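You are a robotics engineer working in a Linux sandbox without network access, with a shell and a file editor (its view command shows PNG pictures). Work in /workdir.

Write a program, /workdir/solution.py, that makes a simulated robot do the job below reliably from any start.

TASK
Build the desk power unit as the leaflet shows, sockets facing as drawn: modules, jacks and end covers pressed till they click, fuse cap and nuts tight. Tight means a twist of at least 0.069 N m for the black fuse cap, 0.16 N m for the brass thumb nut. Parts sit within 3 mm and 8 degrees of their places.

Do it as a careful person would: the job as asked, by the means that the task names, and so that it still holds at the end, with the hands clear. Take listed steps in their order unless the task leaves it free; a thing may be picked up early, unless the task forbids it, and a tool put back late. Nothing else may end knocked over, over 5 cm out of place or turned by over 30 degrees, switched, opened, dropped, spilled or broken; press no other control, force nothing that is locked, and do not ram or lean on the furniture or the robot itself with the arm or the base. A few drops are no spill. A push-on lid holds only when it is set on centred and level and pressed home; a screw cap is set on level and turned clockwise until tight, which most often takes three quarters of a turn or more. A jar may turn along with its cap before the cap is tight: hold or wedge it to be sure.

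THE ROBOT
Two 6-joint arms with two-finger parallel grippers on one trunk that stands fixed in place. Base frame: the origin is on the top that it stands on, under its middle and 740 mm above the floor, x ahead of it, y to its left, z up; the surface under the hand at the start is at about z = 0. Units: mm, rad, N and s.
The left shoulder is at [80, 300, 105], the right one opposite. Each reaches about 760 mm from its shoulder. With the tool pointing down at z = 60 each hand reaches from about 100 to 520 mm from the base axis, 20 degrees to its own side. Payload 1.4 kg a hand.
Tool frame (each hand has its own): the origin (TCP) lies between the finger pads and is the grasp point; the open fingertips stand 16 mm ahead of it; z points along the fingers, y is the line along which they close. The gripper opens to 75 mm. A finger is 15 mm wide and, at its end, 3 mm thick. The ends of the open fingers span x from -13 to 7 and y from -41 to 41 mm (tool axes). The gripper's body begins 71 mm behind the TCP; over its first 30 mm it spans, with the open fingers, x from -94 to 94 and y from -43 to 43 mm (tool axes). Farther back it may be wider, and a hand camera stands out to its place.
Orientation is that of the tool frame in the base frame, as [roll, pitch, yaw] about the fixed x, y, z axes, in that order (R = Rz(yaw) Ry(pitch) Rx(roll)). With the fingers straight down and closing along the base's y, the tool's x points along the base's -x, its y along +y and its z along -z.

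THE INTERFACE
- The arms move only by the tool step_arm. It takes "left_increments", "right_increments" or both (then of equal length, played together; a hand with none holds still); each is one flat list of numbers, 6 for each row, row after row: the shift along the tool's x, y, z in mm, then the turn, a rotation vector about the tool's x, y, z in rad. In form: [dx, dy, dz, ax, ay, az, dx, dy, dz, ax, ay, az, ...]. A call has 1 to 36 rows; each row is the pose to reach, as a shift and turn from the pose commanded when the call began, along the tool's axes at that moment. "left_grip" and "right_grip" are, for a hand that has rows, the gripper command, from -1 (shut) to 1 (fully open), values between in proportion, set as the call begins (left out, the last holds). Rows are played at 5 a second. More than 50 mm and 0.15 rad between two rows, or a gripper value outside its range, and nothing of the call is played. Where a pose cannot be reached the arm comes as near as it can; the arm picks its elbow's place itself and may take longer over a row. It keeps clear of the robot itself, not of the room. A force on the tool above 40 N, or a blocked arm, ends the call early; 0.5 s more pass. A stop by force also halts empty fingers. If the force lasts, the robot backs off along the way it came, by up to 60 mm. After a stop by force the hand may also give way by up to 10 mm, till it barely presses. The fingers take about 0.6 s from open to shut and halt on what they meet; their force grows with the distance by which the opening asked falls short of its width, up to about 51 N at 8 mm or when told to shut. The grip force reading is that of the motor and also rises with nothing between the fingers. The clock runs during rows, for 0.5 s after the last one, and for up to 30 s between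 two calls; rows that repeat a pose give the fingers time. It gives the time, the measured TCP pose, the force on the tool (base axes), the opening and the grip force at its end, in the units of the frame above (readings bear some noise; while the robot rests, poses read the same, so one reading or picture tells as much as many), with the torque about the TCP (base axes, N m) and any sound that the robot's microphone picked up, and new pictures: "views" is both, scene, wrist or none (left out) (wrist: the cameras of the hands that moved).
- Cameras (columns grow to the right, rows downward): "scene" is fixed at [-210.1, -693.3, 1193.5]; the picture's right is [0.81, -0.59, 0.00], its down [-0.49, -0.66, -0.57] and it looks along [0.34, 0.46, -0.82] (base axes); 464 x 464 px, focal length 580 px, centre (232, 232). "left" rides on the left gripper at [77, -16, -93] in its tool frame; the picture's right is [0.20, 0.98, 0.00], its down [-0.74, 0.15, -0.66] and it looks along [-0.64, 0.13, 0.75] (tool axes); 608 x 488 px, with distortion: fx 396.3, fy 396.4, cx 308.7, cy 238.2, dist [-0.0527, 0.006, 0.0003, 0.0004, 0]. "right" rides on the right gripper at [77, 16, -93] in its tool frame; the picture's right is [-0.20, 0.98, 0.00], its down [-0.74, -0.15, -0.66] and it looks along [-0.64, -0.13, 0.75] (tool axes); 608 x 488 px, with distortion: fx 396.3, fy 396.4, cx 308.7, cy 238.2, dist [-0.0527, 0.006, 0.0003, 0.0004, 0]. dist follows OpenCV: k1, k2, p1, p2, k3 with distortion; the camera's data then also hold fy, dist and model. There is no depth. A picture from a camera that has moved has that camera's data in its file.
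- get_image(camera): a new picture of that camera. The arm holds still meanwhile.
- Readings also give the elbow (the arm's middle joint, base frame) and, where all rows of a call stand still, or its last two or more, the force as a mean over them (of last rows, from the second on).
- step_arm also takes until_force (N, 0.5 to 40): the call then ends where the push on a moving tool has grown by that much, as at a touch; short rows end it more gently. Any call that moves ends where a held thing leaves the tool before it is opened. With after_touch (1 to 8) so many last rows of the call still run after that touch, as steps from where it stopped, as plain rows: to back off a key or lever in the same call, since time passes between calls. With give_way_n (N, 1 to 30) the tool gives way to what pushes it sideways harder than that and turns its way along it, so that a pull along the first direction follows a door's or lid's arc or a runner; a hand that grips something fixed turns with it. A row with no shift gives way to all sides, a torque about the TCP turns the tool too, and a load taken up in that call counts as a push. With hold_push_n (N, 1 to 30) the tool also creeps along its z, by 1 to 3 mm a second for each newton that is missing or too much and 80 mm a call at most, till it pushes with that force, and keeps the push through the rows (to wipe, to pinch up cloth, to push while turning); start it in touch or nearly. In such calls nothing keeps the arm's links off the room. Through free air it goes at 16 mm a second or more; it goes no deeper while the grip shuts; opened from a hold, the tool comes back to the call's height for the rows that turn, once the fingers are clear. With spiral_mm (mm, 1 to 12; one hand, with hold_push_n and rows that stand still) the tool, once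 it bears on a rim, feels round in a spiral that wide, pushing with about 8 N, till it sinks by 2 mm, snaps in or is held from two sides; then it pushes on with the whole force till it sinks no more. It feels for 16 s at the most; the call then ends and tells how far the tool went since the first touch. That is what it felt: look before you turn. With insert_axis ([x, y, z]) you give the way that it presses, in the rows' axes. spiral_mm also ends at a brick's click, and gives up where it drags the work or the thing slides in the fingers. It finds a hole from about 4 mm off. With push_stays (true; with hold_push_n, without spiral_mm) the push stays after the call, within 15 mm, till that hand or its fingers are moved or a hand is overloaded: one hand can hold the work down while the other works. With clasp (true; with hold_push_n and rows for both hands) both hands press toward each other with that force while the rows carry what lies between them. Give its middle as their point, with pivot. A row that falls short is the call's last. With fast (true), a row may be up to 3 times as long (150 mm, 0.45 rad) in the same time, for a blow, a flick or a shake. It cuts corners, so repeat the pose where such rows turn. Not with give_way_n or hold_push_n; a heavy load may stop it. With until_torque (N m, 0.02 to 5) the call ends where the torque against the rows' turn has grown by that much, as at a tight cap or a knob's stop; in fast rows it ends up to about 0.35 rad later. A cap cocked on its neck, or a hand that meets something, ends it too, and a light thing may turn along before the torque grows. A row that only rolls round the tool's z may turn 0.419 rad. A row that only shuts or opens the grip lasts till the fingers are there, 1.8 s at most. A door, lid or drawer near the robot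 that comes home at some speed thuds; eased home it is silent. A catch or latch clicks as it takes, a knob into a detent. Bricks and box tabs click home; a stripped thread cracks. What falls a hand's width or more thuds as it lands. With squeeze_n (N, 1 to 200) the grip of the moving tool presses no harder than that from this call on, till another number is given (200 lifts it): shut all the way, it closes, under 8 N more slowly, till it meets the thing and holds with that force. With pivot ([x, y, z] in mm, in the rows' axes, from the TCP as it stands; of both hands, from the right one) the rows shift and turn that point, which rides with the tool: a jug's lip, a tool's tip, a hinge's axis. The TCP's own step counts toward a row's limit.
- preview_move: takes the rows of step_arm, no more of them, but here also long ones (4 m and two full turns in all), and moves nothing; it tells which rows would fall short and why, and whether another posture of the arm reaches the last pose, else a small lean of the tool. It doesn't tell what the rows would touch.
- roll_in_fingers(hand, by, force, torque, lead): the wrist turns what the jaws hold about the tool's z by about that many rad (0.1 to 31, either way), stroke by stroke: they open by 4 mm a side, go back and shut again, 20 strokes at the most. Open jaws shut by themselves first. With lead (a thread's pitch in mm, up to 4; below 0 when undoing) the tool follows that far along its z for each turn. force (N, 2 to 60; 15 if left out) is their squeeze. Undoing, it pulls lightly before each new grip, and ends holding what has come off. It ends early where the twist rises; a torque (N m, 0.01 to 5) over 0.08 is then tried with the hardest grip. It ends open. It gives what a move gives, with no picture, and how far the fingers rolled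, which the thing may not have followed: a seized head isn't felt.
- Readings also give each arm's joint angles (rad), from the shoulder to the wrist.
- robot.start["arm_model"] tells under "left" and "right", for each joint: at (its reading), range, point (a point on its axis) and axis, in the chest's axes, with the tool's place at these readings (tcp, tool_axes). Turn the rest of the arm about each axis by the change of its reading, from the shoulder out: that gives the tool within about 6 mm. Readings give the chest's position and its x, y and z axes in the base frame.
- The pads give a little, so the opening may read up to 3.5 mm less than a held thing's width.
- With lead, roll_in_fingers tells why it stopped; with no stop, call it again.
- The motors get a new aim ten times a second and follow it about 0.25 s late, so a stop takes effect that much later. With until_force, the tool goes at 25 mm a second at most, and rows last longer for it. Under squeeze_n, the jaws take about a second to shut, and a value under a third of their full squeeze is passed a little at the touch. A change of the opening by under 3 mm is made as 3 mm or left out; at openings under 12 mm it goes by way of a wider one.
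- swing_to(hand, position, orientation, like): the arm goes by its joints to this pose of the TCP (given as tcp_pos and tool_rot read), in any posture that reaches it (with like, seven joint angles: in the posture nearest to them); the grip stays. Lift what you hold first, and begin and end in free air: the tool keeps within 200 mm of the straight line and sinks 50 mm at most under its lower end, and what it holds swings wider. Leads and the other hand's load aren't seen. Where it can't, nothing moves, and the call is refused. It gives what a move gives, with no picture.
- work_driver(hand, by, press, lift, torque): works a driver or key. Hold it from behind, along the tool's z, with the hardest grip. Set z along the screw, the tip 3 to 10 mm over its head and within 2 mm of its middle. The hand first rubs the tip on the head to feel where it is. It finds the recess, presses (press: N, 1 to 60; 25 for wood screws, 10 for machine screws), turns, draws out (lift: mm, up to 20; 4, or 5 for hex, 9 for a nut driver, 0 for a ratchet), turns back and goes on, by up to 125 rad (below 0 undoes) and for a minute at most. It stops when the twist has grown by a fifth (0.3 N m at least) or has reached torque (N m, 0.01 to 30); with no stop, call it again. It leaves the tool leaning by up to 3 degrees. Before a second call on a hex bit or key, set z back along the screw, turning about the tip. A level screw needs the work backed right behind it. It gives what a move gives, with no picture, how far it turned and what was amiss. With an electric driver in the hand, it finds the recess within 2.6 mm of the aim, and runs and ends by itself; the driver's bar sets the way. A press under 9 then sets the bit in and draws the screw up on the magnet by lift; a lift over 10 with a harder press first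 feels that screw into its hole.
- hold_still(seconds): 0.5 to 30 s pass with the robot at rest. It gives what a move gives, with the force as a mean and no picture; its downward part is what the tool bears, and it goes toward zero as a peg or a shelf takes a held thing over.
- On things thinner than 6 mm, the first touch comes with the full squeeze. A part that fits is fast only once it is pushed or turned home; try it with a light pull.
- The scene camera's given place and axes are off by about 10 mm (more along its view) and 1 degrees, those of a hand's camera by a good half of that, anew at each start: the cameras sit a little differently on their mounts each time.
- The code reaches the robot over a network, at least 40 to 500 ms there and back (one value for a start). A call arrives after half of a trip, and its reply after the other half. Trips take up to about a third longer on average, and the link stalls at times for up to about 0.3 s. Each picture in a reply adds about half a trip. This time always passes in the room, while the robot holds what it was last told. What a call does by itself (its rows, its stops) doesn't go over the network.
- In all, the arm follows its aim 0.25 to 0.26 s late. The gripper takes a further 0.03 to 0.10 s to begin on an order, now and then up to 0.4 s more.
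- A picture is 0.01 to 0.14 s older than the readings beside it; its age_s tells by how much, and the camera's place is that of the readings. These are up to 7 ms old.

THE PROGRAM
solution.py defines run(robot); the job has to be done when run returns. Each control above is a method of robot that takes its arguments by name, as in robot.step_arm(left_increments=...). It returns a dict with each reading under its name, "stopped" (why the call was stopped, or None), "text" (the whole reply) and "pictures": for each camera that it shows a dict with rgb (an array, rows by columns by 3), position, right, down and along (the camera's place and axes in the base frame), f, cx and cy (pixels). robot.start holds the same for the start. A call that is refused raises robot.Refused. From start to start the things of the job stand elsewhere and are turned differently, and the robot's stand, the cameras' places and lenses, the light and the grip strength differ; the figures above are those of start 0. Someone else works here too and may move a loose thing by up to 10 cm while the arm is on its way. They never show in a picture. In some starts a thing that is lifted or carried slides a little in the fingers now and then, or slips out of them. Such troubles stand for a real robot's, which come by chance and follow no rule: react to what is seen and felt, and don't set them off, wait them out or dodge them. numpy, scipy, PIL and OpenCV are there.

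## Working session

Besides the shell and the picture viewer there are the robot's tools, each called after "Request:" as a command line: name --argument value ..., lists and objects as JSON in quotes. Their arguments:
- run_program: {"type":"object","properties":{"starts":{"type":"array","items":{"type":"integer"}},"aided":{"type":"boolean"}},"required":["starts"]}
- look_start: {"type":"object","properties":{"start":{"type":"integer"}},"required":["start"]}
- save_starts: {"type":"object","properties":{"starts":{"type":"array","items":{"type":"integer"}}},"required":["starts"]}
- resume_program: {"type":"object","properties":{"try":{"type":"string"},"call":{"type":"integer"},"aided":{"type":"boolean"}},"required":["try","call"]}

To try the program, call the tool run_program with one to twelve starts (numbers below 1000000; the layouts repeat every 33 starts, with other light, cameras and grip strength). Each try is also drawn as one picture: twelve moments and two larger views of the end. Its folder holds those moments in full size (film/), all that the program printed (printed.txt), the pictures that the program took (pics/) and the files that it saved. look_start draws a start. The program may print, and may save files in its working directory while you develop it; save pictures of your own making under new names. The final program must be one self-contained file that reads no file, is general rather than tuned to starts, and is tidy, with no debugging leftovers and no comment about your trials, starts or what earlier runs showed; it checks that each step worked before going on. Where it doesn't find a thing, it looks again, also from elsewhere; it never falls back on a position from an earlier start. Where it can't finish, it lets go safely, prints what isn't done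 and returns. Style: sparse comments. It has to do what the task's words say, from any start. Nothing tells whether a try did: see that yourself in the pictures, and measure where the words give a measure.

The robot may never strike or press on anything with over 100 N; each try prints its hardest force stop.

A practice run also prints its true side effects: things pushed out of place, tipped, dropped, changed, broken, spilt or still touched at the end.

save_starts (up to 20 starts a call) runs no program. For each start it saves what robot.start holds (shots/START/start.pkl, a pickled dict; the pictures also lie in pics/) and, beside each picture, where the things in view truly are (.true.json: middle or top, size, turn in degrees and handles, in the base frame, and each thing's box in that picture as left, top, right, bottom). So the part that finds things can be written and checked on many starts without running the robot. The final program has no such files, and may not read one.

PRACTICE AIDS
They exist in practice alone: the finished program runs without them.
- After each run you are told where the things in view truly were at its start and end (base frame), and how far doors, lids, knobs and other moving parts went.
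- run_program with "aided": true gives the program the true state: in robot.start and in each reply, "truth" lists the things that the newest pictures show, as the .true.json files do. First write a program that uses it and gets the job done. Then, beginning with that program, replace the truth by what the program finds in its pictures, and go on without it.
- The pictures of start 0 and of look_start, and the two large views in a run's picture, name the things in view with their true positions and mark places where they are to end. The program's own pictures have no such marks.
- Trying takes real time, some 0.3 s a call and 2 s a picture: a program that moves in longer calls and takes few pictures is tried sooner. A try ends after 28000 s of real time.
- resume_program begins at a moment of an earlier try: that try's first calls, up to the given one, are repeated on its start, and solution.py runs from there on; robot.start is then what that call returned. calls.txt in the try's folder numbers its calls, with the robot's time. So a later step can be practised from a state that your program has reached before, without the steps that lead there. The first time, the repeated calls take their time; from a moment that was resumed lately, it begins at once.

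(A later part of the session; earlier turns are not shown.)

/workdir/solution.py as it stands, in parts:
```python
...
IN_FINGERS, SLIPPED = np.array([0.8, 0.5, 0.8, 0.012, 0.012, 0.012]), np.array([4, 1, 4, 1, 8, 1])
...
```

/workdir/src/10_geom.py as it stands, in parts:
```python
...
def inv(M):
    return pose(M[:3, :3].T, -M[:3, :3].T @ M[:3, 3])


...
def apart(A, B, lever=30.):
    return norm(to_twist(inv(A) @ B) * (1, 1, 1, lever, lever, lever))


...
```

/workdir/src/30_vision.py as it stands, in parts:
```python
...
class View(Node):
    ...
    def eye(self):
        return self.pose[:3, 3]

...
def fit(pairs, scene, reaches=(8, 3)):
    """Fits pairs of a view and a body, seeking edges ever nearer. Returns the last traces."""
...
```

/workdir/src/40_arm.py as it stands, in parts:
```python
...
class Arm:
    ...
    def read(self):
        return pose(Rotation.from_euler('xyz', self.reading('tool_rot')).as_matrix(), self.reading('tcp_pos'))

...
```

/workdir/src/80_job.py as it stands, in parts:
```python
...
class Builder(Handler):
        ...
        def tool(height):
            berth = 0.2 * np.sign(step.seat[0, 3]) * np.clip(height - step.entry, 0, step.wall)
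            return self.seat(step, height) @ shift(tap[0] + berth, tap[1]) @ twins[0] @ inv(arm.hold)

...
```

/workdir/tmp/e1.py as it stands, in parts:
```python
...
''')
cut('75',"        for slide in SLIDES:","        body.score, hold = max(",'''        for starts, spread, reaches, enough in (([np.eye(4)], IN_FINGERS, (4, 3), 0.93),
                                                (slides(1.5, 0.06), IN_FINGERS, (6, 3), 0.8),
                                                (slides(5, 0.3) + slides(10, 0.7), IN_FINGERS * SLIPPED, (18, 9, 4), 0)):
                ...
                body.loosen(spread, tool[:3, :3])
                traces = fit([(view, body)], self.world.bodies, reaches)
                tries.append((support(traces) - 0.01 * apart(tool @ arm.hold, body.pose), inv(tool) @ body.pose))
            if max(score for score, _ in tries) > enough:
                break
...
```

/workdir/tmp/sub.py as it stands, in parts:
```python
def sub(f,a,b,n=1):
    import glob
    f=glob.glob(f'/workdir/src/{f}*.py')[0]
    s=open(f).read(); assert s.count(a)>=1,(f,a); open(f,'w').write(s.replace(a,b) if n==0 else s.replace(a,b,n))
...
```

```bash
cd /workdir && cat tmp/bl.py tmp/sub.py tmp/lib.py && cat tmp/t.sh tmp/s.sh
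```

```text
import os; os.environ['QUIET']='1'
exec(open('tmp/lib.py').read())
import gzip,types
d=_named()
class U(pickle.Unpickler):
    def persistent_load(self,n): return d[n]
L=U(gzip.open(f'tmp/loads_{sys.argv[1]}.pkl')).load();rows=[];ims=[];show=[int(x) for x in sys.argv[2:]]
def flush():
    if rows:
        r=np.array(rows);print(tag,len(r),'old min/mean',r[:,0].min().round(2),r[:,0].mean().round(2),'new',r[:,1].min().round(2),r[:,1].mean().round(2),'jump old',r[1:,2].max(initial=0).round(1),'new',r[1:,3].max(initial=0).round(1),'diff',r[:,4].max().round(1));rows.clear()
t0=time.time()
for e in L:
    if e['first']: flush();hold=e['hold'];tag=(e['run'][-3:],e['n'],e['kind'].name[:8]);body=Body(e['kind'],np.eye(4));body.certainty=400
    v=View(dict(e['pic'],rgb=cv2.imdecode(e['pic']['rgb'],1)),e['vpose']);v.hand=list(e['hand']);v.labels=np.ones(v.rgb.shape[:2],np.uint8)
    arm=types.SimpleNamespace(held=body,hold=hold,tool=e['tool']);me=types.SimpleNamespace(check_grip=lambda *a:0,world=types.SimpleNamespace(bodies=[Body(*x) for x in e['scene']]))
    try: Handler.see_load(me,arm,v)
    except Failed: pass
    lev=0 if body.kind.round else 30
    rows.append((e['score'],body.score,apart(e['hold'],e['after'],lev),apart(hold,arm.hold,lev),apart(e['after'],arm.hold,lev)));hold=arm.hold
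    if e['n'] in show:
        v.hand=e['hand'];body.place(e['tool']@hold);t=Trace(v,body,[]);t.search(3);ims.append(draw(v,[t],2,str(tag)+str(e['n']))[300:760,330:850])
flush();print(time.time()-t0,len(L))
if ims: sheet(ims,3,k=.8)
def sub(f,a,b,n=1):
    import glob
    f=glob.glob(f'/workdir/src/{f}*.py')[0]
    s=open(f).read(); assert s.count(a)>=1,(f,a); open(f,'w').write(s.replace(a,b) if n==0 else s.replace(a,b,n))
def cut(f,a,b,new):
    import glob
    f=glob.glob(f'/workdir/src/{f}*.py')[0]
    s=open(f).read(); i=s.index(a); j=s.index(b,i+1) if b else len(s); open(f,'w').write(s[:i]+new+s[j:])
import os
os.environ['OMP_NUM_THREADS']=os.environ['OPENBLAS_NUM_THREADS']='1'
import pickle,glob,json,time,sys
for f in sorted(glob.glob('/workdir/src/[0-9]*.py'))+['/workdir/src/dev.py']: exec(compile(open(f).read(),f,'exec'))
def pose_of(r,h): return pose(Rotation.from_euler('xyz',r[h+'_tool_rot']).as_matrix(),r[h+'_tcp_pos'])
def sheet(ims,c,f='/workdir/tmp/m.png',k=1):
    ims=list(ims)
    while len(ims)%c: ims.append(ims[0]*0)
    g=np.vstack([np.hstack(ims[i:i+c]) for i in range(0,len(ims),c)])
    cv2.imwrite(f,cv2.resize(g,None,fx=k,fy=k,interpolation=cv2.INTER_AREA))
LC=np.uint8([(0,0,0),(110,140,110),(80,100,80),(50,50,50),(140,140,140),(255,255,255),(0,0,255),(0,128,255),(0,255,255),(0,255,0),(255,0,0),(255,0,200)])
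def plan_view(w,text=''):
    im=np.zeros(CELLS+(3,),np.uint8);im[w.inside>0]=(70,90,70);im[(w.votes>.3)]+=np.uint8((40,50,40));im[(w.votes<-.3)&(w.inside<0)]=(0,0,70)
    for b in [w.stand]+w.bodies:
        for s,p in zip(b.shape.solids,b.shape.paints[b.shape.starts]): fill(im,cells(apply(b.pose,s)),tuple(PALETTE[p][::-1]*1.25))
    im=im[::-1,::-1][50:-50,40:-40].copy();cv2.putText(im,text,(4,26),0,1,(0,255,255),2)
    return im
def at_call(run,ck,n):
    """state of a checkpoint with the reply of call n"""
    b=load_state(f'/workdir/runs/{run}/ck_{ck}.pkl'); b.rig.robot=Replay('/workdir/runs/'+run,n); b.rig.reply=b.rig.robot.start
    for a in b.rig.arms: a.slack=np.zeros(6); a.command=a.read
    return b
#!/bin/bash
# short account of runs
for d in /workdir/runs/$1; do echo "=== $(basename $d)"; grep -E "^short|trying|GIVING|^END|Error|REFUSED|REVISE|elsewhere|leant|heard: [^s]|^#### " $d/trace.txt | cut -c1-${2:-150} | awk '/^#### /{h=$0;next}{if(h){print h;h=""};print}' | uniq -c | sed 's/^ *1 //'; done
#!/bin/bash
# tmp/s.sh run step [pattern] [lines]
sed -n "/^#### STEP $2 /,/^#### STEP $(($2+1)) /p" /workdir/runs/$1/trace.txt | grep -E "${3:-take|put|sight|HEIGHT|twist|heard|hold_push|trying|inspect|REVISE}" | sed 's/slack.*unit/unit/; s/ M \[.*//; s/insert_axis.*moved/moved/; s/  */ /g' | cut -c1-${5:-130} | head -${4:-50}
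```

```bash
cd /workdir && timeout 400 python3 tmp/bl.py a 39 40 41 52 58 63 | tail -32
```

```text
('108', 31, 'switch m') 2 old min/mean 0.94 0.95 new 0.94 0.95 jump old 0.1 new 0.1 diff 0.1
('108', 39, 'switch m') 15 old min/mean 0.6 0.74 new 0.73 0.81 jump old 7.9 new 6.5 diff 17.4
('108', 74, 'switch m') 4 old min/mean 0.87 0.89 new 0.87 0.89 jump old 1.4 new 1.5 diff 0.3
('108', 91, 'fuse mod') 4 old min/mean 0.89 0.9 new 0.89 0.9 jump old 0.4 new 0.4 diff 0.2
('108', 108, 'white so') 4 old min/mean 0.83 0.86 new 0.85 0.87 jump old 1.3 new 1.1 diff 1.1
('108', 173, 'charger ') 2 old min/mean 0.81 0.82 new 0.82 0.83 jump old 0.7 new 0.2 diff 0.3
('108', 181, 'charger ') 2 old min/mean 0.83 0.89 new 0.83 0.89 jump old 0.3 new 0.2 diff 0.1
('108', 189, 'charger ') 7 old min/mean 0.79 0.83 new 0.79 0.85 jump old 3.3 new 0.8 diff 3.5
('108', 210, 'data mod') 5 old min/mean 0.87 0.91 new 0.87 0.91 jump old 0.9 new 0.9 diff 0.2
('108', 229, 'number m') 2 old min/mean 0.93 0.94 new 0.93 0.94 jump old 0.2 new 0.2 diff 0.1
('108', 238, 'number m') 4 old min/mean 0.83 0.86 new 0.83 0.88 jump old 1.0 new 2.5 diff 3.4
('108', 255, 'blue jac') 2 old min/mean 0.92 0.93 new 0.93 0.94 jump old 2.6 new 2.8 diff 0.8
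('108', 263, 'blue jac') 5 old min/mean 0.92 0.94 new 0.92 0.94 jump old 0.5 new 0.5 diff 0.5
('101', 40, 'switch m') 2 old min/mean 0.86 0.88 new 0.87 0.88 jump old 0.2 new 0.4 diff 0.2
('101', 50, 'switch m') 2 old min/mean 0.93 0.93 new 0.93 0.93 jump old 0.3 new 0.2 diff 0.1
('101', 60, 'switch m') 6 old min/mean 0.76 0.82 new 0.76 0.83 jump old 3.8 new 3.7 diff 1.3
('101', 149, 'red sock') 4 old min/mean 0.89 0.9 new 0.89 0.9 jump old 0.8 new 0.7 diff 0.2
('101', 291, 'green ja') 2 old min/mean 0.75 0.82 new 0.76 0.83 jump old 0.4 new 0.1 diff 0.2
('101', 300, 'green ja') 6 old min/mean 0.78 0.89 new 0.79 0.9 jump old 1.5 new 1.0 diff 1.1
('101', 377, 'fuse') 2 old min/mean 0.88 0.91 new 0.89 0.91 jump old 0.2 new 0.2 diff 1.0
('101', 386, 'fuse') 4 old min/mean 0.83 0.88 new 0.85 0.89 jump old 0.6 new 1.3 diff 0.8
('101', 399, 'fuse cap') 2 old min/mean 0.96 0.97 new 0.96 0.97 jump old 0.2 new 0.0 diff 0.1
('101', 408, 'fuse cap') 4 old min/mean 0.88 0.94 new 0.87 0.93 jump old 0.1 new 0.1 diff 0.1
('101', 445, 'fascia f') 6 old min/mean 0.76 0.81 new 0.76 0.8 jump old 1.6 new 1.1 diff 0.5
('101', 458, 'thumb nu') 4 old min/mean 0.72 0.83 new 0.72 0.84 jump old 0.5 new 0.6 diff 0.5
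('101', 634, 'end cove') 3 old min/mean 0.15 0.42 new 0.08 0.4 jump old 0.0 new 0.0 diff 0.2
('101', 648, 'end cove') 2 old min/mean 0.86 0.89 new 0.86 0.9 jump old 0.1 new 0.3 diff 0.3
('101', 656, 'end cove') 5 old min/mean 0.96 0.98 new 0.96 0.97 jump old 0.3 new 0.3 diff 0.3
21.181323289871216 112
```

View /workdir/tmp/m.png

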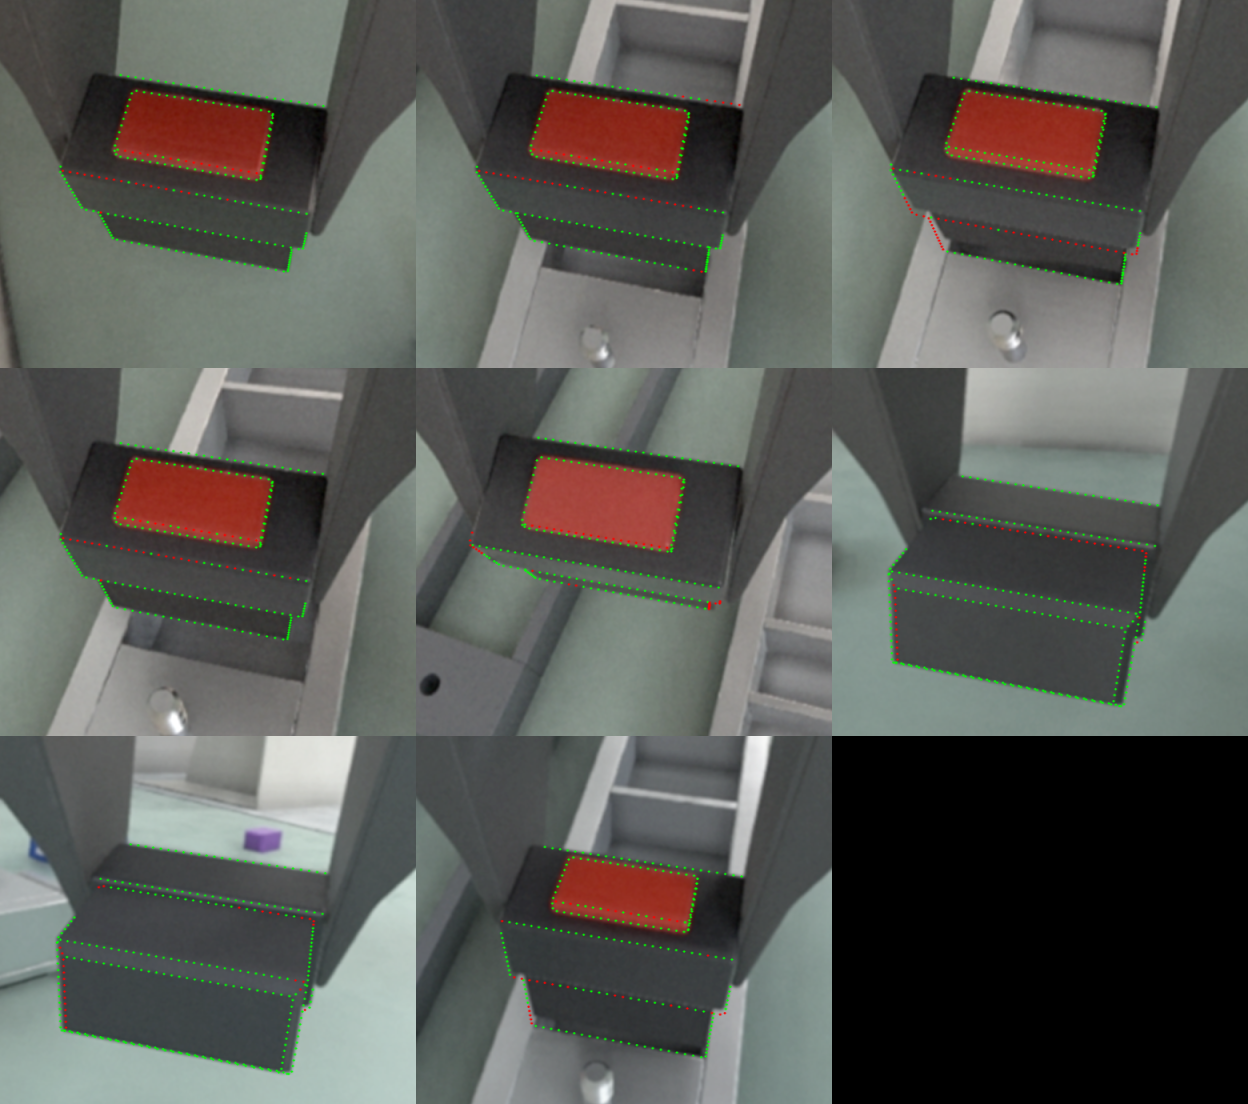

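```bash
cd /workdir && sed -n '/^class Trace/,$p' src/30_vision.py
```

```text
class Trace:
    """Points on the edges of a body that a view should show, and the edges found across them."""

    def __init__(self, view, body, scene, spacing=5., most=500):
        self.view, self.body = view, body
        shape, eye = body.shape, view.eye
        front = shape.normals @ apply(inv(body.pose), eye) > shape.offsets
        one, other = front[shape.face_a], front[shape.face_b]
        edge = np.flatnonzero(np.where(shape.smooth, one != other, one | other))
        a, b = apply(body.pose, shape.a[edge]), apply(body.pose, shape.b[edge])
        closest = a + (b - a) * np.clip(((eye - a) * (b - a)).sum(1) / norm(b - a) ** 2, 0, 1)[:, None]
        count = np.ceil(norm(b - a) / norm(closest - eye) * view.focal[0] / spacing - 0.3).astype(int)
        self.edge = np.repeat(edge, count)
        self.share = (np.arange(count.sum()) - np.repeat(np.cumsum(count) - count, count) + 0.5) / np.repeat(count, count)
        along = shape.b[self.edge] - shape.a[self.edge]
        self.points = shape.a[self.edge] + along * self.share[:, None]
        self.pixels = view.project(apply(body.pose, self.points))
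        step = view.project(apply(body.pose, self.points + along / np.repeat(count, count)[:, None])) - self.pixels
        self.across = unit(step)[:, ::-1] * (1, -1)
        self.weight = np.minimum(norm(step) / 5, 1) / np.sqrt(1 + np.repeat(count, count) / 12)
        self.contrast = np.zeros((len(self.edge), 3))
        shown = np.flatnonzero(view.shows(self.pixels) & (self.weight > 0.08))
        self.keep(shown[::len(shown) // (2 * most) + 1])
        if len(self.edge):
            self.drop_hidden([body] + [b for b in scene if b is not body])

    def keep(self, chosen):
        for name in ('edge', 'share', 'points', 'pixels', 'across', 'weight', 'contrast'):
            setattr(self, name, getattr(self, name)[chosen])

    def drop_hidden(self, scene):
        n = len(self.edge)
        sides = np.vstack([self.pixels + k * self.across for k in (0.5, -0.5, 0, 2.5, -2.5)])
        distance, normal, paint, owner = (v.reshape(5, n, *v.shape[1:]) for v in self.view.cast(sides, scene))
        depth = norm(apply(self.body.pose, self.points) - self.view.eye)
        own = (owner[:2] == 0).any(0) & (distance[2] > depth - 0.3)
        crease = 1 - (normal[0] * normal[1]).sum(1)
        step = np.abs(distance[0] - distance[1]) > 1.5 + depth / 150
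        colours = PALETTE[paint[:2]]
        self.contrast = (colours[0] - colours[1]) @ OPPONENT.T / colours.mean((0, 2))[:, None]
        self.contrast[:, 0] -= np.clip(self.contrast[:, 0], -0.45, 0.45)
        self.contrast[norm(self.contrast) < 0.3] = 0
        plain = paint[0] == paint[1]
        self.weight = self.weight * np.where(plain, np.where((crease > 0.5) | step, 0.6, 0.25), 1)
        self.keep(own & (~plain | (crease > 0.1) | step) & (owner < len(scene)).all(0))

    def response(self, pixels, reach):
        """Strength of the edge at each whole step across, up to `reach` pixels to both sides."""
        steps = np.arange(-reach - 1, reach + 2)[:, None, None] * self.across[:, None, None, :]
        taps = np.array([-1.6, 0, 1.6])[:, None] * (self.across[:, ::-1] * (1, -1))[:, None, None, :]
        profile = self.view.sample(pixels[:, None, None, :] + steps + taps).mean(2) @ OPPONENT.T
        slope = profile[:, 2:] - profile[:, :-2]
        signed = np.maximum((slope * unit(self.contrast)[:, None]).sum(2), 0)
        strength = np.where(self.contrast.any(1)[:, None], signed, norm(slope))
        return strength, ndimage.uniform_filter1d(profile[:, 1:-1, 0], 5, axis=1) + 40

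    def search(self, reach):
        strength, level = self.response(self.pixels, reach + 1)
        before, here, after = strength[:, :-2], strength[:, 1:-1], strength[:, 2:]
        peaks = np.where((here >= before) & (here > after), here / level[:, 1:-1], 0)
        best = np.argsort(-peaks, 1)[:, :4]
        offset = np.arange(-reach, reach + 1) + (after - before) / np.maximum(4 * here - 2 * before - 2 * after, 1e-6)
        peaks = np.take_along_axis(peaks, best, 1)
        self.belief = peaks ** 2 / (peaks ** 2 + 0.05 ** 2) * (0.6 + 0.4 * np.minimum(peaks / 0.25, 1))
        self.found = (self.pixels * self.across).sum(1)[:, None] + np.take_along_axis(offset, best, 1)

    def match(self, blur):
        """Each point's distance from its edge, and the trust in it."""
        pixels = self.view.project(apply(self.body.pose, self.points))
        miss = (pixels * self.across).sum(1)[:, None] - self.found
        odds = self.belief * np.exp(-0.5 * np.minimum((miss / blur) ** 2, 50))
        total = odds.sum(1) + 1e-12
        return (odds * miss).sum(1) / total, total / (total + 0.15)

    def equations(self, blur):
        """Normal equations for a small move of the body in the camera's frame."""
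        miss, trust = self.match(blur)
        local = apply(inv(self.view.pose) @ self.body.pose, self.points)
        flat = self.across * self.view.focal / local[:, 2:]
        push = np.c_[flat, -(flat * local[:, :2]).sum(1) / local[:, 2]]
        J = np.c_[push, np.cross(local, push)]
        weighted = J.T * (trust * self.weight / blur ** 2)
        return weighted @ J, weighted @ miss

    def support(self):
        """The share of the edges that were found where they belong."""
        return float(self.match(0.9)[1] @ self.weight / (0.87 * self.weight.sum()))


def refine(traces, blurs):
    """Moves the views and bodies of the traces till the edges agree."""
    nodes = list(dict.fromkeys(n for t in traces for n in (t.view, t.body)))
    unknowns = list(dict.fromkeys(u for n in nodes for u, _ in n.terms))
    if not unknowns:
        return
    ends = np.cumsum([len(u.value) for u in unknowns])
    slots = {u: np.arange(end - len(u.value), end) for u, end in zip(unknowns, ends)}
    for blur in blurs:
        H, g = np.eye(ends[-1]), np.concatenate([u.value for u in unknowns])
        for t in traces:
            if t.view.terms or t.body.terms:
                h, b = t.equations(blur)
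                carry = adjoint(inv(t.view.pose) @ t.body.pose)
                J = np.hstack([-play for _, play in t.view.terms] + [carry @ play for _, play in t.body.terms])
                slot = np.concatenate([slots[u] for u, _ in t.view.terms + t.body.terms])
                np.add.at(H, np.ix_(slot, slot), J.T @ h @ J)
                np.add.at(g, slot, J.T @ b)
        step = -np.linalg.solve(H, g)
        for u in unknowns:
            u.value = u.value + step[slots[u]]
        for n in nodes:
            n.update()


def fit(pairs, scene, reaches=(8, 3)):
    """Fits pairs of a view and a body, seeking edges ever nearer. Returns the last traces."""
    traces = []
    for reach in reaches:
        traces = [t for t in (Trace(view, body, scene) for view, body in pairs) if len(t.edge) > 5]
        for t in traces:
            t.search(reach)
        if traces:
            refine(traces, np.geomspace(reach / 2, max(reach / 7, 0.7), 6))
    return traces
```

```bash
cd /workdir && cat > tmp/bl2.py <<'E'
src=open('tmp/bl.py').read()
src=src.replace("t0=time.time()","""t0=time.time()
_sup=support;S=[]
def support(t):
    s=_sup(t);S.append((round(s,2),round(apart(arm.tool@arm.hold,body.pose),1)));return s
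""").replace("    try: Handler","    S.clear()\n    try: Handler").replace("    lev=0","    if e['kind'].name[:4] in ('swit','numb') and len(S)>1: print(e['run'][-3:],e['n'],S[0],sorted(S[1:])[::-1][:4])\n    lev=0").replace("    if rows:","    if 0:")
exec(src)
E
timeout 400 python3 tmp/bl2.py a | sed 's/np.float64//g; s/(\([0-9.]*\))/\1/g' | tail -40
```

```text
108 39 (0.87, 1.1) [(0.88, 1.2), (0.87, 1.2), (0.87, 1.2), (0.87, 1.1)]
108 40 (0.82, 0.3) [(0.83, 0.6), (0.82, 0.7), (0.82, 0.5), (0.82, 0.5)]
108 41 (0.75, 0.8) [(0.81, 4.2), (0.81, 4.2), (0.81, 4.1), (0.81, 4.1)]
108 42 (0.78, 2.5) [(0.79, 2.4), (0.78, 2.8), (0.78, 2.7), (0.78, 2.7)]
108 43 (0.72, 1.6) [(0.79, 6.5), (0.78, 6.6), (0.75, 4.5), (0.73, 3.8)]
108 48 (0.74, 0.9) [(0.77, 5.5), (0.77, 5.5), (0.76, 5.5), (0.76, 5.5)]
108 50 (0.75, 0.3) [(0.76, 0.7), (0.76, 0.4), (0.76, 0.4), (0.75, 0.9)]
108 51 (0.84, 0.7) [(0.85, 0.4), (0.84, 0.7), (0.84, 0.7), (0.84, 0.7)]
108 52 (0.85, 0.6) [(0.87, 0.3), (0.86, 0.5), (0.86, 0.5), (0.85, 0.7)]
108 57 (0.47, 2.5) [(0.84, 6.5), (0.84, 6.5), (0.84, 6.5), (0.79, 6.0)]
108 59 (0.61, 2.4) [(0.79, 12.4), (0.79, 12.2), (0.79, 2.5), (0.79, 2.5)]
108 60 (0.61, 1.4) [(0.81, 9.8), (0.8, 9.9), (0.79, 9.9), (0.79, 1.3)]
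108 63 (0.88, 0.2) [(0.88, 0.3), (0.88, 0.3), (0.88, 0.3), (0.88, 0.2)]
108 66 (0.88, 0.1) [(0.87, 0.2), (0.87, 0.2), (0.87, 0.2), (0.87, 0.2)]
108 67 (0.88, 0.1) [(0.88, 0.2), (0.88, 0.2), (0.88, 0.2), (0.88, 0.2)]
108 74 (0.87, 1.4) [(0.89, 1.6), (0.89, 1.5), (0.89, 1.4), (0.89, 1.4)]
108 75 (0.91, 0.3) [(0.91, 0.4), (0.91, 0.4), (0.91, 0.3), (0.91, 0.3)]
108 76 (0.91, 0.1) [(0.91, 0.2), (0.91, 0.2), (0.91, 0.1), (0.91, 0.1)]
108 80 (0.89, 1.5) [(0.89, 1.6), (0.89, 1.6), (0.89, 1.5), (0.88, 1.4)]
108 238 (0.84, 1.7) [(0.84, 1.8), (0.84, 1.8), (0.84, 1.7), (0.84, 1.6)]
108 239 (0.89, 0.4) [(0.9, 1.2), (0.9, 0.5), (0.9, 0.4), (0.9, 0.3)]
108 240 (0.9, 0.3) [(0.91, 0.2), (0.9, 0.5), (0.9, 0.4), (0.9, 0.4)]
108 245 (0.85, 0.8) [(0.9, 2.5), (0.85, 0.8), (0.84, 1.1), (0.84, 0.9)]
101 40 (0.88, 1.3) [(0.88, 1.4), (0.88, 1.4), (0.88, 1.3), (0.88, 1.3)]
101 41 (0.89, 0.3) [(0.89, 0.6), (0.89, 0.4), (0.89, 0.3), (0.89, 0.3)]
101 50 (0.94, 0.8) [(0.94, 0.9), (0.94, 0.8), (0.93, 1.8), (0.93, 0.9)]
101 60 (0.93, 1.0) [(0.93, 1.1), (0.93, 1.0), (0.93, 1.0), (0.93, 1.0)]
101 61 (0.85, 2.1) [(0.86, 2.2), (0.85, 2.1), (0.84, 2.1), (0.84, 1.6)]
101 62 (0.8, 0.4) [(0.8, 0.5), (0.8, 0.5), (0.8, 0.4), (0.8, 0.4)]
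101 63 (0.79, 0.9) [(0.84, 3.7), (0.84, 3.4), (0.79, 1.0), (0.79, 0.9)]
101 64 (0.74, 1.4) [(0.8, 3.6), (0.79, 3.8), (0.79, 3.7), (0.79, 3.7)]
101 69 (0.85, 0.3) [(0.88, 2.0), (0.87, 1.5), (0.87, 1.3), (0.85, 0.5)]
23.307948112487793 112
```

```bash
cd /workdir/tmp && python3 - <<'E'
from sub import *
sub('75',"(([np.eye(4)], IN_FINGERS, (4, 3), 0.93),","(([np.eye(4)], IN_FINGERS / 3, (4, 3), 0.9),")
sub('75',"IN_FINGERS, (6, 3), 0.8),","IN_FINGERS, (6, 3), 0.78),")
sub('75',"""                traces = fit([(view, body)], self.world.bodies, reaches)
                tries.append((support(traces) - 0.01 * apart(tool @ arm.hold, body.pose), inv(tool) @ body.pose))
""","""                score = support(fit([(view, body)], self.world.bodies, reaches))
                tries.append((score - 0.04 * bool(tries) - 0.01 * apart(tool @ arm.hold, body.pose), inv(tool) @ body.pose))
""")
E
cd .. && (timeout 500 python3 tmp/bl.py a > tmp/oa.txt & timeout 500 python3 tmp/bl.py b > tmp/ob.txt; wait); cat tmp/oa.txt tmp/ob.txt | sed "s/old min.mean//" | awk '$NF>0.9'
```

```text
('108', 39, 'switch m') 15  0.6 0.74 new 0.68 0.78 jump old 7.9 new 6.6 diff 17.0
('108', 189, 'charger ') 7  0.79 0.83 new 0.75 0.82 jump old 3.3 new 0.8 diff 3.3
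('108', 238, 'number m') 4  0.83 0.86 new 0.81 0.85 jump old 1.0 new 2.4 diff 3.5
('108', 263, 'blue jac') 5  0.92 0.94 new 0.91 0.93 jump old 0.5 new 0.5 diff 1.2
('101', 60, 'switch m') 6  0.76 0.82 new 0.78 0.81 jump old 3.8 new 2.6 diff 3.4
('101', 300, 'green ja') 6  0.78 0.89 new 0.75 0.89 jump old 1.5 new 0.4 diff 2.8
('101', 386, 'fuse') 4  0.83 0.88 new 0.84 0.87 jump old 0.6 new 1.0 diff 1.0
('101', 458, 'thumb nu') 4  0.72 0.83 new 0.7 0.82 jump old 0.5 new 0.1 diff 1.0
20.054500341415405 112
('104', 30, 'switch m') 5  0.78 0.84 new 0.78 0.83 jump old 2.9 new 2.9 diff 1.4
('104', 144, 'charger ') 2  0.74 0.83 new 0.74 0.83 jump old 0.3 new 0.1 diff 1.3
('104', 198, 'number m') 6  0.83 0.86 new 0.8 0.83 jump old 0.6 new 2.3 diff 3.0
('104', 232, 'blue jac') 2  0.85 0.88 new 0.9 0.9 jump old 0.1 new 3.3 diff 3.5
('104', 240, 'blue jac') 6  0.91 0.95 new 0.9 0.94 jump old 0.4 new 0.2 diff 2.0
('116', 343, 'orange j') 2  0.92 0.92 new 0.9 0.9 jump old 0.3 new 0.1 diff 1.0
('127', 170, 'charger ') 2  0.79 0.8 new 0.76 0.8 jump old 0.8 new 0.1 diff 1.6
('127', 180, 'charger ') 4  0.83 0.85 new 0.81 0.83 jump old 1.7 new 0.5 diff 1.3
('132', 31, 'switch m') 2  0.95 0.95 new 0.95 0.95 jump old 0.7 new 0.2 diff 1.1
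('132', 39, 'switch m') 4  0.82 0.87 new 0.81 0.86 jump old 1.4 new 0.5 diff 1.0
('132', 203, 'number m') 2  0.63 0.68 new 0.77 0.81 jump old 0.2 new 0.3 diff 11.5
14.014217615127563 119
```

```bash
cd /workdir && tmp/s.sh 025_start104 14 "take|inspect|HEIGHT|trying" 30 150; cat tmp/pic.py; sed -n 1,200p src/dev.py | grep -n "orient\|def \|wrap" | head -60
```

```text
 take fuse cap at [ 278. -379. 10.] up 1.0 right tilt 0 w 21 cost 1.2 via [[140.0, -60.0]]
 400 inspect fuse cap True [0. 0. 0. 0. 0. 1.01] fuse cap 1.28
 take fuse cap at [140. -59. 10.] up 1.0 left tilt 0 w 21 cost 0.1 via []
 409 inspect fuse cap True [ 0.01 0. 0. 0. 0. -0.59] fuse cap 1.28
trying again: the fuse cap is not in its place
 take fuse cap at [284. 143. 63.] up 1.0 left tilt 0 w 21 cost 0.2 via []
 424 inspect fuse cap False [-0.25 0.13 0. 0. 0. 7.58] thumb nut 1.18
 take fuse cap at [355. 169. 10.] up 1.0 left tilt 0 w 21 cost 0.1 via []
 425 inspect fuse cap True [-0.01 -0.02 0. 0. 0. 4.69] fuse cap 1.19
trying again: stopped in row 2 (left hand): the force on the tool passed its limit at 44 N (the readings are from after the stop); the commanded pose 
trying again: stopped in row 5 (left hand): the force on the tool passed its limit at 44 N (the readings are from after the stop); the commanded pose 
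 take fuse cap at [354. 169. 10.] up 1.0 left tilt 0 w 21 cost 0.1 via []
 458 inspect fuse cap True [-0.02 0.04 0. 0. 0. 4.25] fuse cap 1.26
trying again: stopped in row 2 (left hand): the force on the tool passed its limit at 47 N (the readings are from after the stop); the commanded pose 
trying again: stopped in row 3 (left hand): the force on the tool passed its limit at 45 N (the readings are from after the stop); the commanded pose 
trying again: stopped in row 3 (left hand): the force on the tool passed its limit at 46 N (the readings are from after the stop); the commanded pose 
 take fuse cap at [352. 169. 10.] up 1.0 left tilt 0 w 21 cost 0.2 via []
 504 inspect fuse cap True [ 0. -0.01 0. 0. 0. 2.33] fuse cap 1.2
trying again: the housing is not where it was
trying again: the left hand fell short
trying again: stopped in row 4 (left hand): the force on the tool passed its limit at 46 N (the readings are from after the stop); the commanded pose 
 take fuse cap at [380. 134. 10.] up 0.0 left tilt -45 w 21 cost 3.8 via [[160.0, -140.0], [140.0, -60.0]]
 555 inspect fuse cap True [ 0. -0.04 0. -0.16 0. 0. ] fuse cap 1.12
trying again: stopped in row 34 (left hand): the arm was blocked (forearm on something outside); the commanded pose is now the measured one
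trying again: stopped in row 6 (left hand): the arm was blocked (forearm on something outside); the commanded pose is now the measured one
# tmp/pic.py run cols scale crop n n n ... (wrist pictures of calls, upright)
import sys,pickle,cv2,numpy as np
run,c,k,crop,*ns=sys.argv[1:];ns=[int(n) for n in ns];c=int(c);k=float(k);x0,y0,x1,y1=eval(crop) if crop!='-' else (0,0,608,488);P={}
with open(f'/workdir/runs/{run}/log.pkl','rb') as f:
    try:
        while True:
            e=pickle.load(f)
            if e[0] in ns and e[3]['pictures']: P[e[0]]=cv2.imdecode(list(e[3]['pictures'].values())[-1]['rgb'],1)
    except EOFError: pass
ims=[]
for n in ns:
    if n not in P: print('no picture',n); continue
    im=(255*np.clip(P[n][::-1,::-1,::-1]/230,0,1)**.6).astype(np.uint8)[y0:y1,x0:x1];im=cv2.resize(im,None,fx=k,fy=k,interpolation=cv2.INTER_CUBIC if k>1 else cv2.INTER_AREA);cv2.putText(im,str(n),(4,18),0,.6,(0,255,255),1);ims.append(im)
while len(ims)%c: ims.append(ims[0]*0)
cv2.imwrite('/workdir/tmp/m.png',np.vstack([np.hstack(ims[i:i+c]) for i in range(0,len(ims),c)]))
8:def _named():
18:def save_state(obj, path):
21:        def persistent_id(self, o): return 'robot' if isinstance(o, (Tap, Replay)) else ids.get(id(o))
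24:def load_state(path, robot=None):
27:        def persistent_load(self, n): return d[n]
35:def pack(r):
38:def unpack(r):
41:def read_log(folder):
49:    def __init__(s, robot, n=0):
52:    def __getattr__(s, name):
53:        def call(**kw):
65:    def __init__(s, folder, n=None, last=1e9):
67:    def __getattr__(s, name):
68:        def call(**kw):
73:def draw(view, traces, k=1, text=''):
81:def tw(M): return to_twist(M) * [1, 1, 1, 57.3, 57.3, 57.3]
82:def checkpoint(b, tag=''):
86:def resume(robot):
99:def _wrap(cls, name, after):
101:    def g(self, *a, **k):
108:def _n(arm): return arm.rig.robot.n
109:def snap(view, bodies, tag):
116:def _look(self, arm):
120:def _load(self, arm, view):
125:def _glide(self, arm, *tools, **k):
129:def _wait(self, arm, *a, **k):
133:def _inspect(self, body, view):
136:def _first(self, shunned):
139:def _put(self, arm, tipped, place):
141:def _height(self, arm, step):
145:def _sight(self, arm, step):
148:def _twist(self, arm, tools, torque):
151:def _revise(self, views, kinds):
155:def _travel(self, arm, tool, *a, **k):
158:def summary(b):
161:def go(b, last=20):
175:                    (Route, 'first_grasp', _first), (Builder, 'sight', _sight), (Builder, 'twist', _twist), (World, 'revise', _revise), (Mover, 'travel', _travel), (Handler, 'put', _put), (Builder, 'height', _height)): _wrap(_c, _nn, _f)
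178:    def __enter__(s): s.out = sys.stdout; sys.stdout = open('trace.txt', 'w', buffering=1)
179:    def __exit__(s, *e):
```

```bash
cd /workdir && python3 tmp/pic.py 025_start104 3 2.2 200,110,400,290 400 409 425 458 504 555; sed -n 95,181p src/dev.py | cut -c1-260
```

```text
    b.rig.robot = Tap(robot, int(f.split('_')[-1][:-4])); b.rig.reply = robot.start
    for a in b.rig.arms:
        if not hasattr(a, 'command'): a.command = a.read
    return b
def _wrap(cls, name, after):
    f = getattr(cls, name)
    def g(self, *a, **k):
        pre = after(self, *a, **k); next(pre)
        r = f(self, *a, **k)
        try: pre.send(r)
        except StopIteration: pass
        return r
    setattr(cls, name, g)
def _n(arm): return arm.rig.robot.n
def snap(view, bodies, tag):
    if not isinstance(view.arm.rig.robot, Tap) and not os.environ.get('SNAP'): return
    hand = view.hand; view.hand = [h for h in hand if not any(h[0] is b.shape for b in bodies)]
    T = [t for t in (Trace(view, b, bodies) for b in in_sight(view, bodies, 400)) if len(t.edge) > 3]
    for t in T: t.search(3)
    view.hand = hand
    cv2.imwrite(os.environ.get('SNAP', '') + f'v{_n(view.arm):03d}.jpg', draw(view, T, text=f'{_n(view.arm)} {tag}'), [1, 88])
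def _look(self, arm):
    yield_ = yield
    print(f'  {_n(arm)} look {arm.side[0]} slack', (arm.slack * [1, 1, 1, 57, 57, 57]).round(1), f'unit {self.world.unit_fit:.2f}', tw(self.world.built[0].pose)[[0, 1, 5]].round(1))
    snap(yield_, self.world.bodies + [arm.held] * bool(arm.held), 'look')
def _load(self, arm, view):
    h = arm.hold; yield
    c = shift(*arm.held.shape.centre); d = tw(arm.hold @ inv(h)); d[:3] = (arm.hold @ c - h @ c)[:3, 3]
    print(f'  {_n(arm)} load gap {arm.gap - self.width:.1f} sup {arm.held.score:.2f} moved', d)
    if sys._getframe(2).f_code.co_name != 'look': snap(view, self.world.bodies + [arm.held], 'load')
def _glide(self, arm, *tools, **k):
    yield
    r = self.rig.reply
    print(f'  {_n(arm)} glide', arm.tool[:3, 3].round(1), 'miss', (arm.tool - tools[-1])[:3, 3].round(1), tw(arm.tool @ inv(tools[-1]))[3:].round(1), 'F', r[arm.side + '_wrist_force'])
def _wait(self, arm, *a, **k):
    t = arm.tool; yield
    r = self.rig.reply
    print(f'  {_n(arm)} wait', a, k, 'moved', (arm.tool - t)[:3, 3].round(1), 'gap', arm.gap, r[arm.side + '_gripper_force'], 'F', r[arm.side + '_wrist_force'])
def _inspect(self, body, view):
    p = body.pose; r = yield
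    print(f'  {_n(view.arm)} inspect {body.kind.name}', r, tw(inv(p) @ body.pose), self.world.loose[-1].kind.name, round(self.world.loose[-1].score, 2))
def _first(self, shunned):
    r = yield; t = self.body.pose @ r[1]
    print(f' take {self.body.kind.name} at', self.body.centre.round(), f'up {self.body.pose[2, 2]:.1f} {r[0].side} tilt {np.arcsin(t[2, 0]) / DEG:.0f} w {r[2]:.0f} cost {self.cost:.1f} via', [self.places[p][:2, 3].round().tolist() for p in self.chain])
def _put(self, arm, tipped, place):
    print(' put', place[:3, 3].round(), f'up {place[2, 2]:.1f} tipped {apart(tipped, place, 573) / 10:.0f} tilt {np.arcsin((tipped @ inv(arm.hold))[2, 0]) / DEG:.0f}'); yield
def _height(self, arm, step):
    body = self.world.built[-1]; r = yield
    print(f'  {_n(arm)} HEIGHT {body.kind.name}', np.round(r, 1), 'sup', round(body.score, 2), 'slack', (arm.slack * [1, 1, 1, 57, 57, 57]).round(1), f'unit {self.world.unit_fit:.2f}', tw(self.world.built[0].pose)[[0, 1, 5]].round(1))
    v = self.picture(arm); snap(v, self.world.bodies, 'height')
def _sight(self, arm, step):
    r = yield; d = inv(self.seat(step)) @ arm.tool @ arm.hold
    print(f'  {_n(arm)} sight', d[:3, 3].round(1), 'tilt', (d[:2, 2] / DEG).round(1))
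def _twist(self, arm, tools, torque):
    q = arm.joints[5]; r = yield
    print(f'  {_n(arm)} twist arc {4 * len(tools)} tq {torque:.2f} turned {(arm.joints[5] - q) / DEG:.0f}', r, 'M', arm.reading('moment'), 'F', arm.reading('wrist_force'), 'lag', tw(inv(arm.command) @ arm.read).round(1))
def _revise(self, views, kinds):
    old = list(self.loose); yield
    ch = [f'{s}{b.kind.name}{b.centre.round()}' for s, A, B in (('-', old, self.loose), ('+', self.loose, old)) for b in A if b not in B]
    if ch: print(f'  {_n(views[-1].arm)} REVISE', *ch)
def _travel(self, arm, tool, *a, **k):
    yield
    print(f'  {_n(arm)} travel {arm.side[0]}', arm.tool[:3, 3].round(), 'miss', (arm.tool - tool)[:3, 3].round(1))
def summary(b):
    w = b.world
    print('short', [(k.name, w.short_of(k)) for k in LOOSE + [FRAME, HOUSING] if w.short_of(k)])
def go(b, last=20):
    """the job from where the state stands"""
    try:
        for i in range(max(len(b.world.built) - 1, 0), last):
            print(f'#### STEP {i} {STEPS[i].kind.name}')
            b.install(STEPS[i]); checkpoint(b, f'step {i}')
            if os.path.exists('/workdir/tmp/stop'): break
    except Failed as e:
        print('GIVING UP', e)
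    finally:
        b.withdraw()
        print('END built', len(b.world.built) - 1, f't={b.rig.reply["time_s"]}')
if not os.environ.get('QUIET'):
    for _c, _nn, _f in ((Handler, 'look', _look), (Handler, 'see_load', _load), (Handler, 'glide', _glide), (Mover, 'wait', _wait), (Handler, 'inspect', _inspect),
                    (Route, 'first_grasp', _first), (Builder, 'sight', _sight), (Builder, 'twist', _twist), (World, 'revise', _revise), (Mover, 'travel', _travel), (Handler, 'put', _put), (Builder, 'height', _height)): _wrap(_c, _nn, _f)
    del _c
class Log:
    def __enter__(s): s.out = sys.stdout; sys.stdout = open('trace.txt', 'w', buffering=1)
    def __exit__(s, *e):
        if e[0]: traceback.print_exc(file=sys.stdout); print(repr(e[1]), file=s.out)
        sys.stdout = s.out; return True
```

View /workdir/tmp/m.png

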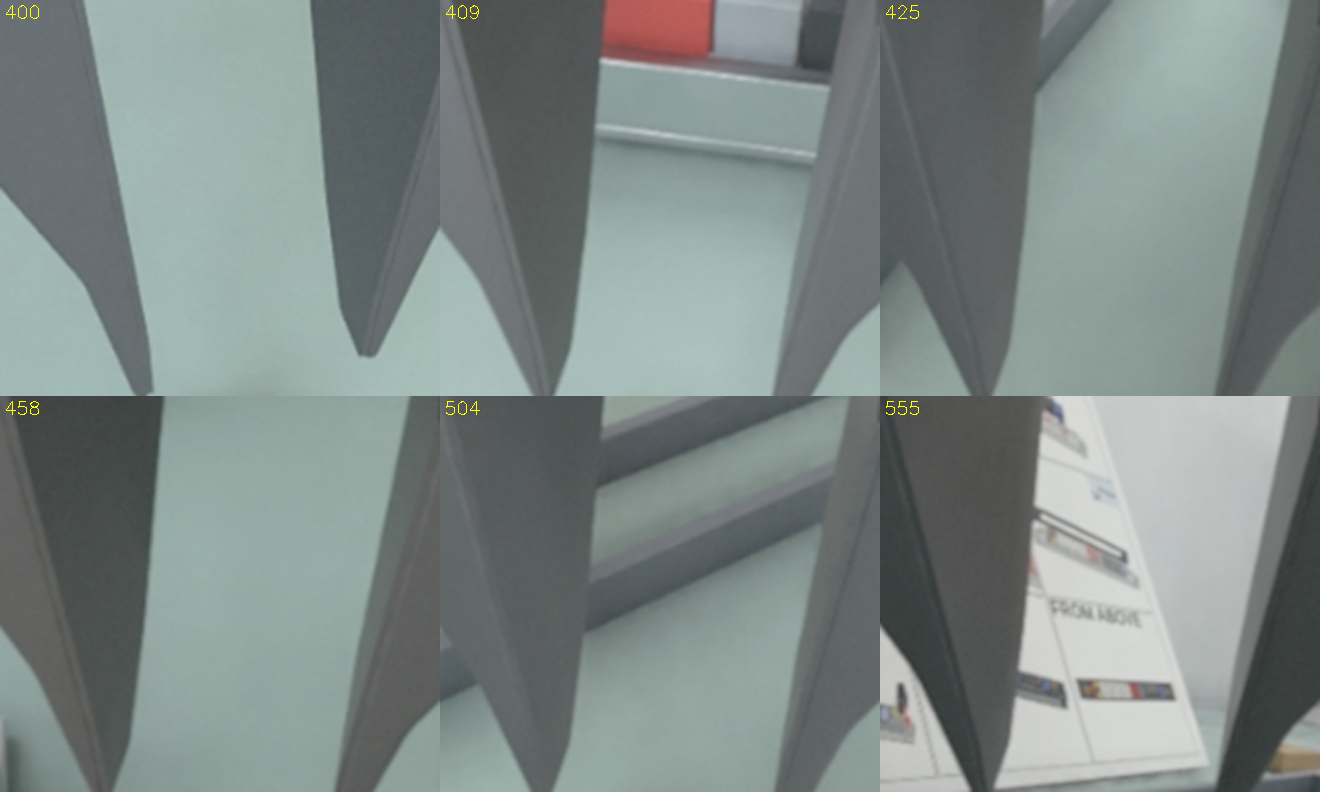

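```bash
cd /workdir && python3 tmp/pic.py 025_start104 6 1.6 235,270,375,410 400 409 425 458 504 555
```

```text
(no output)
```

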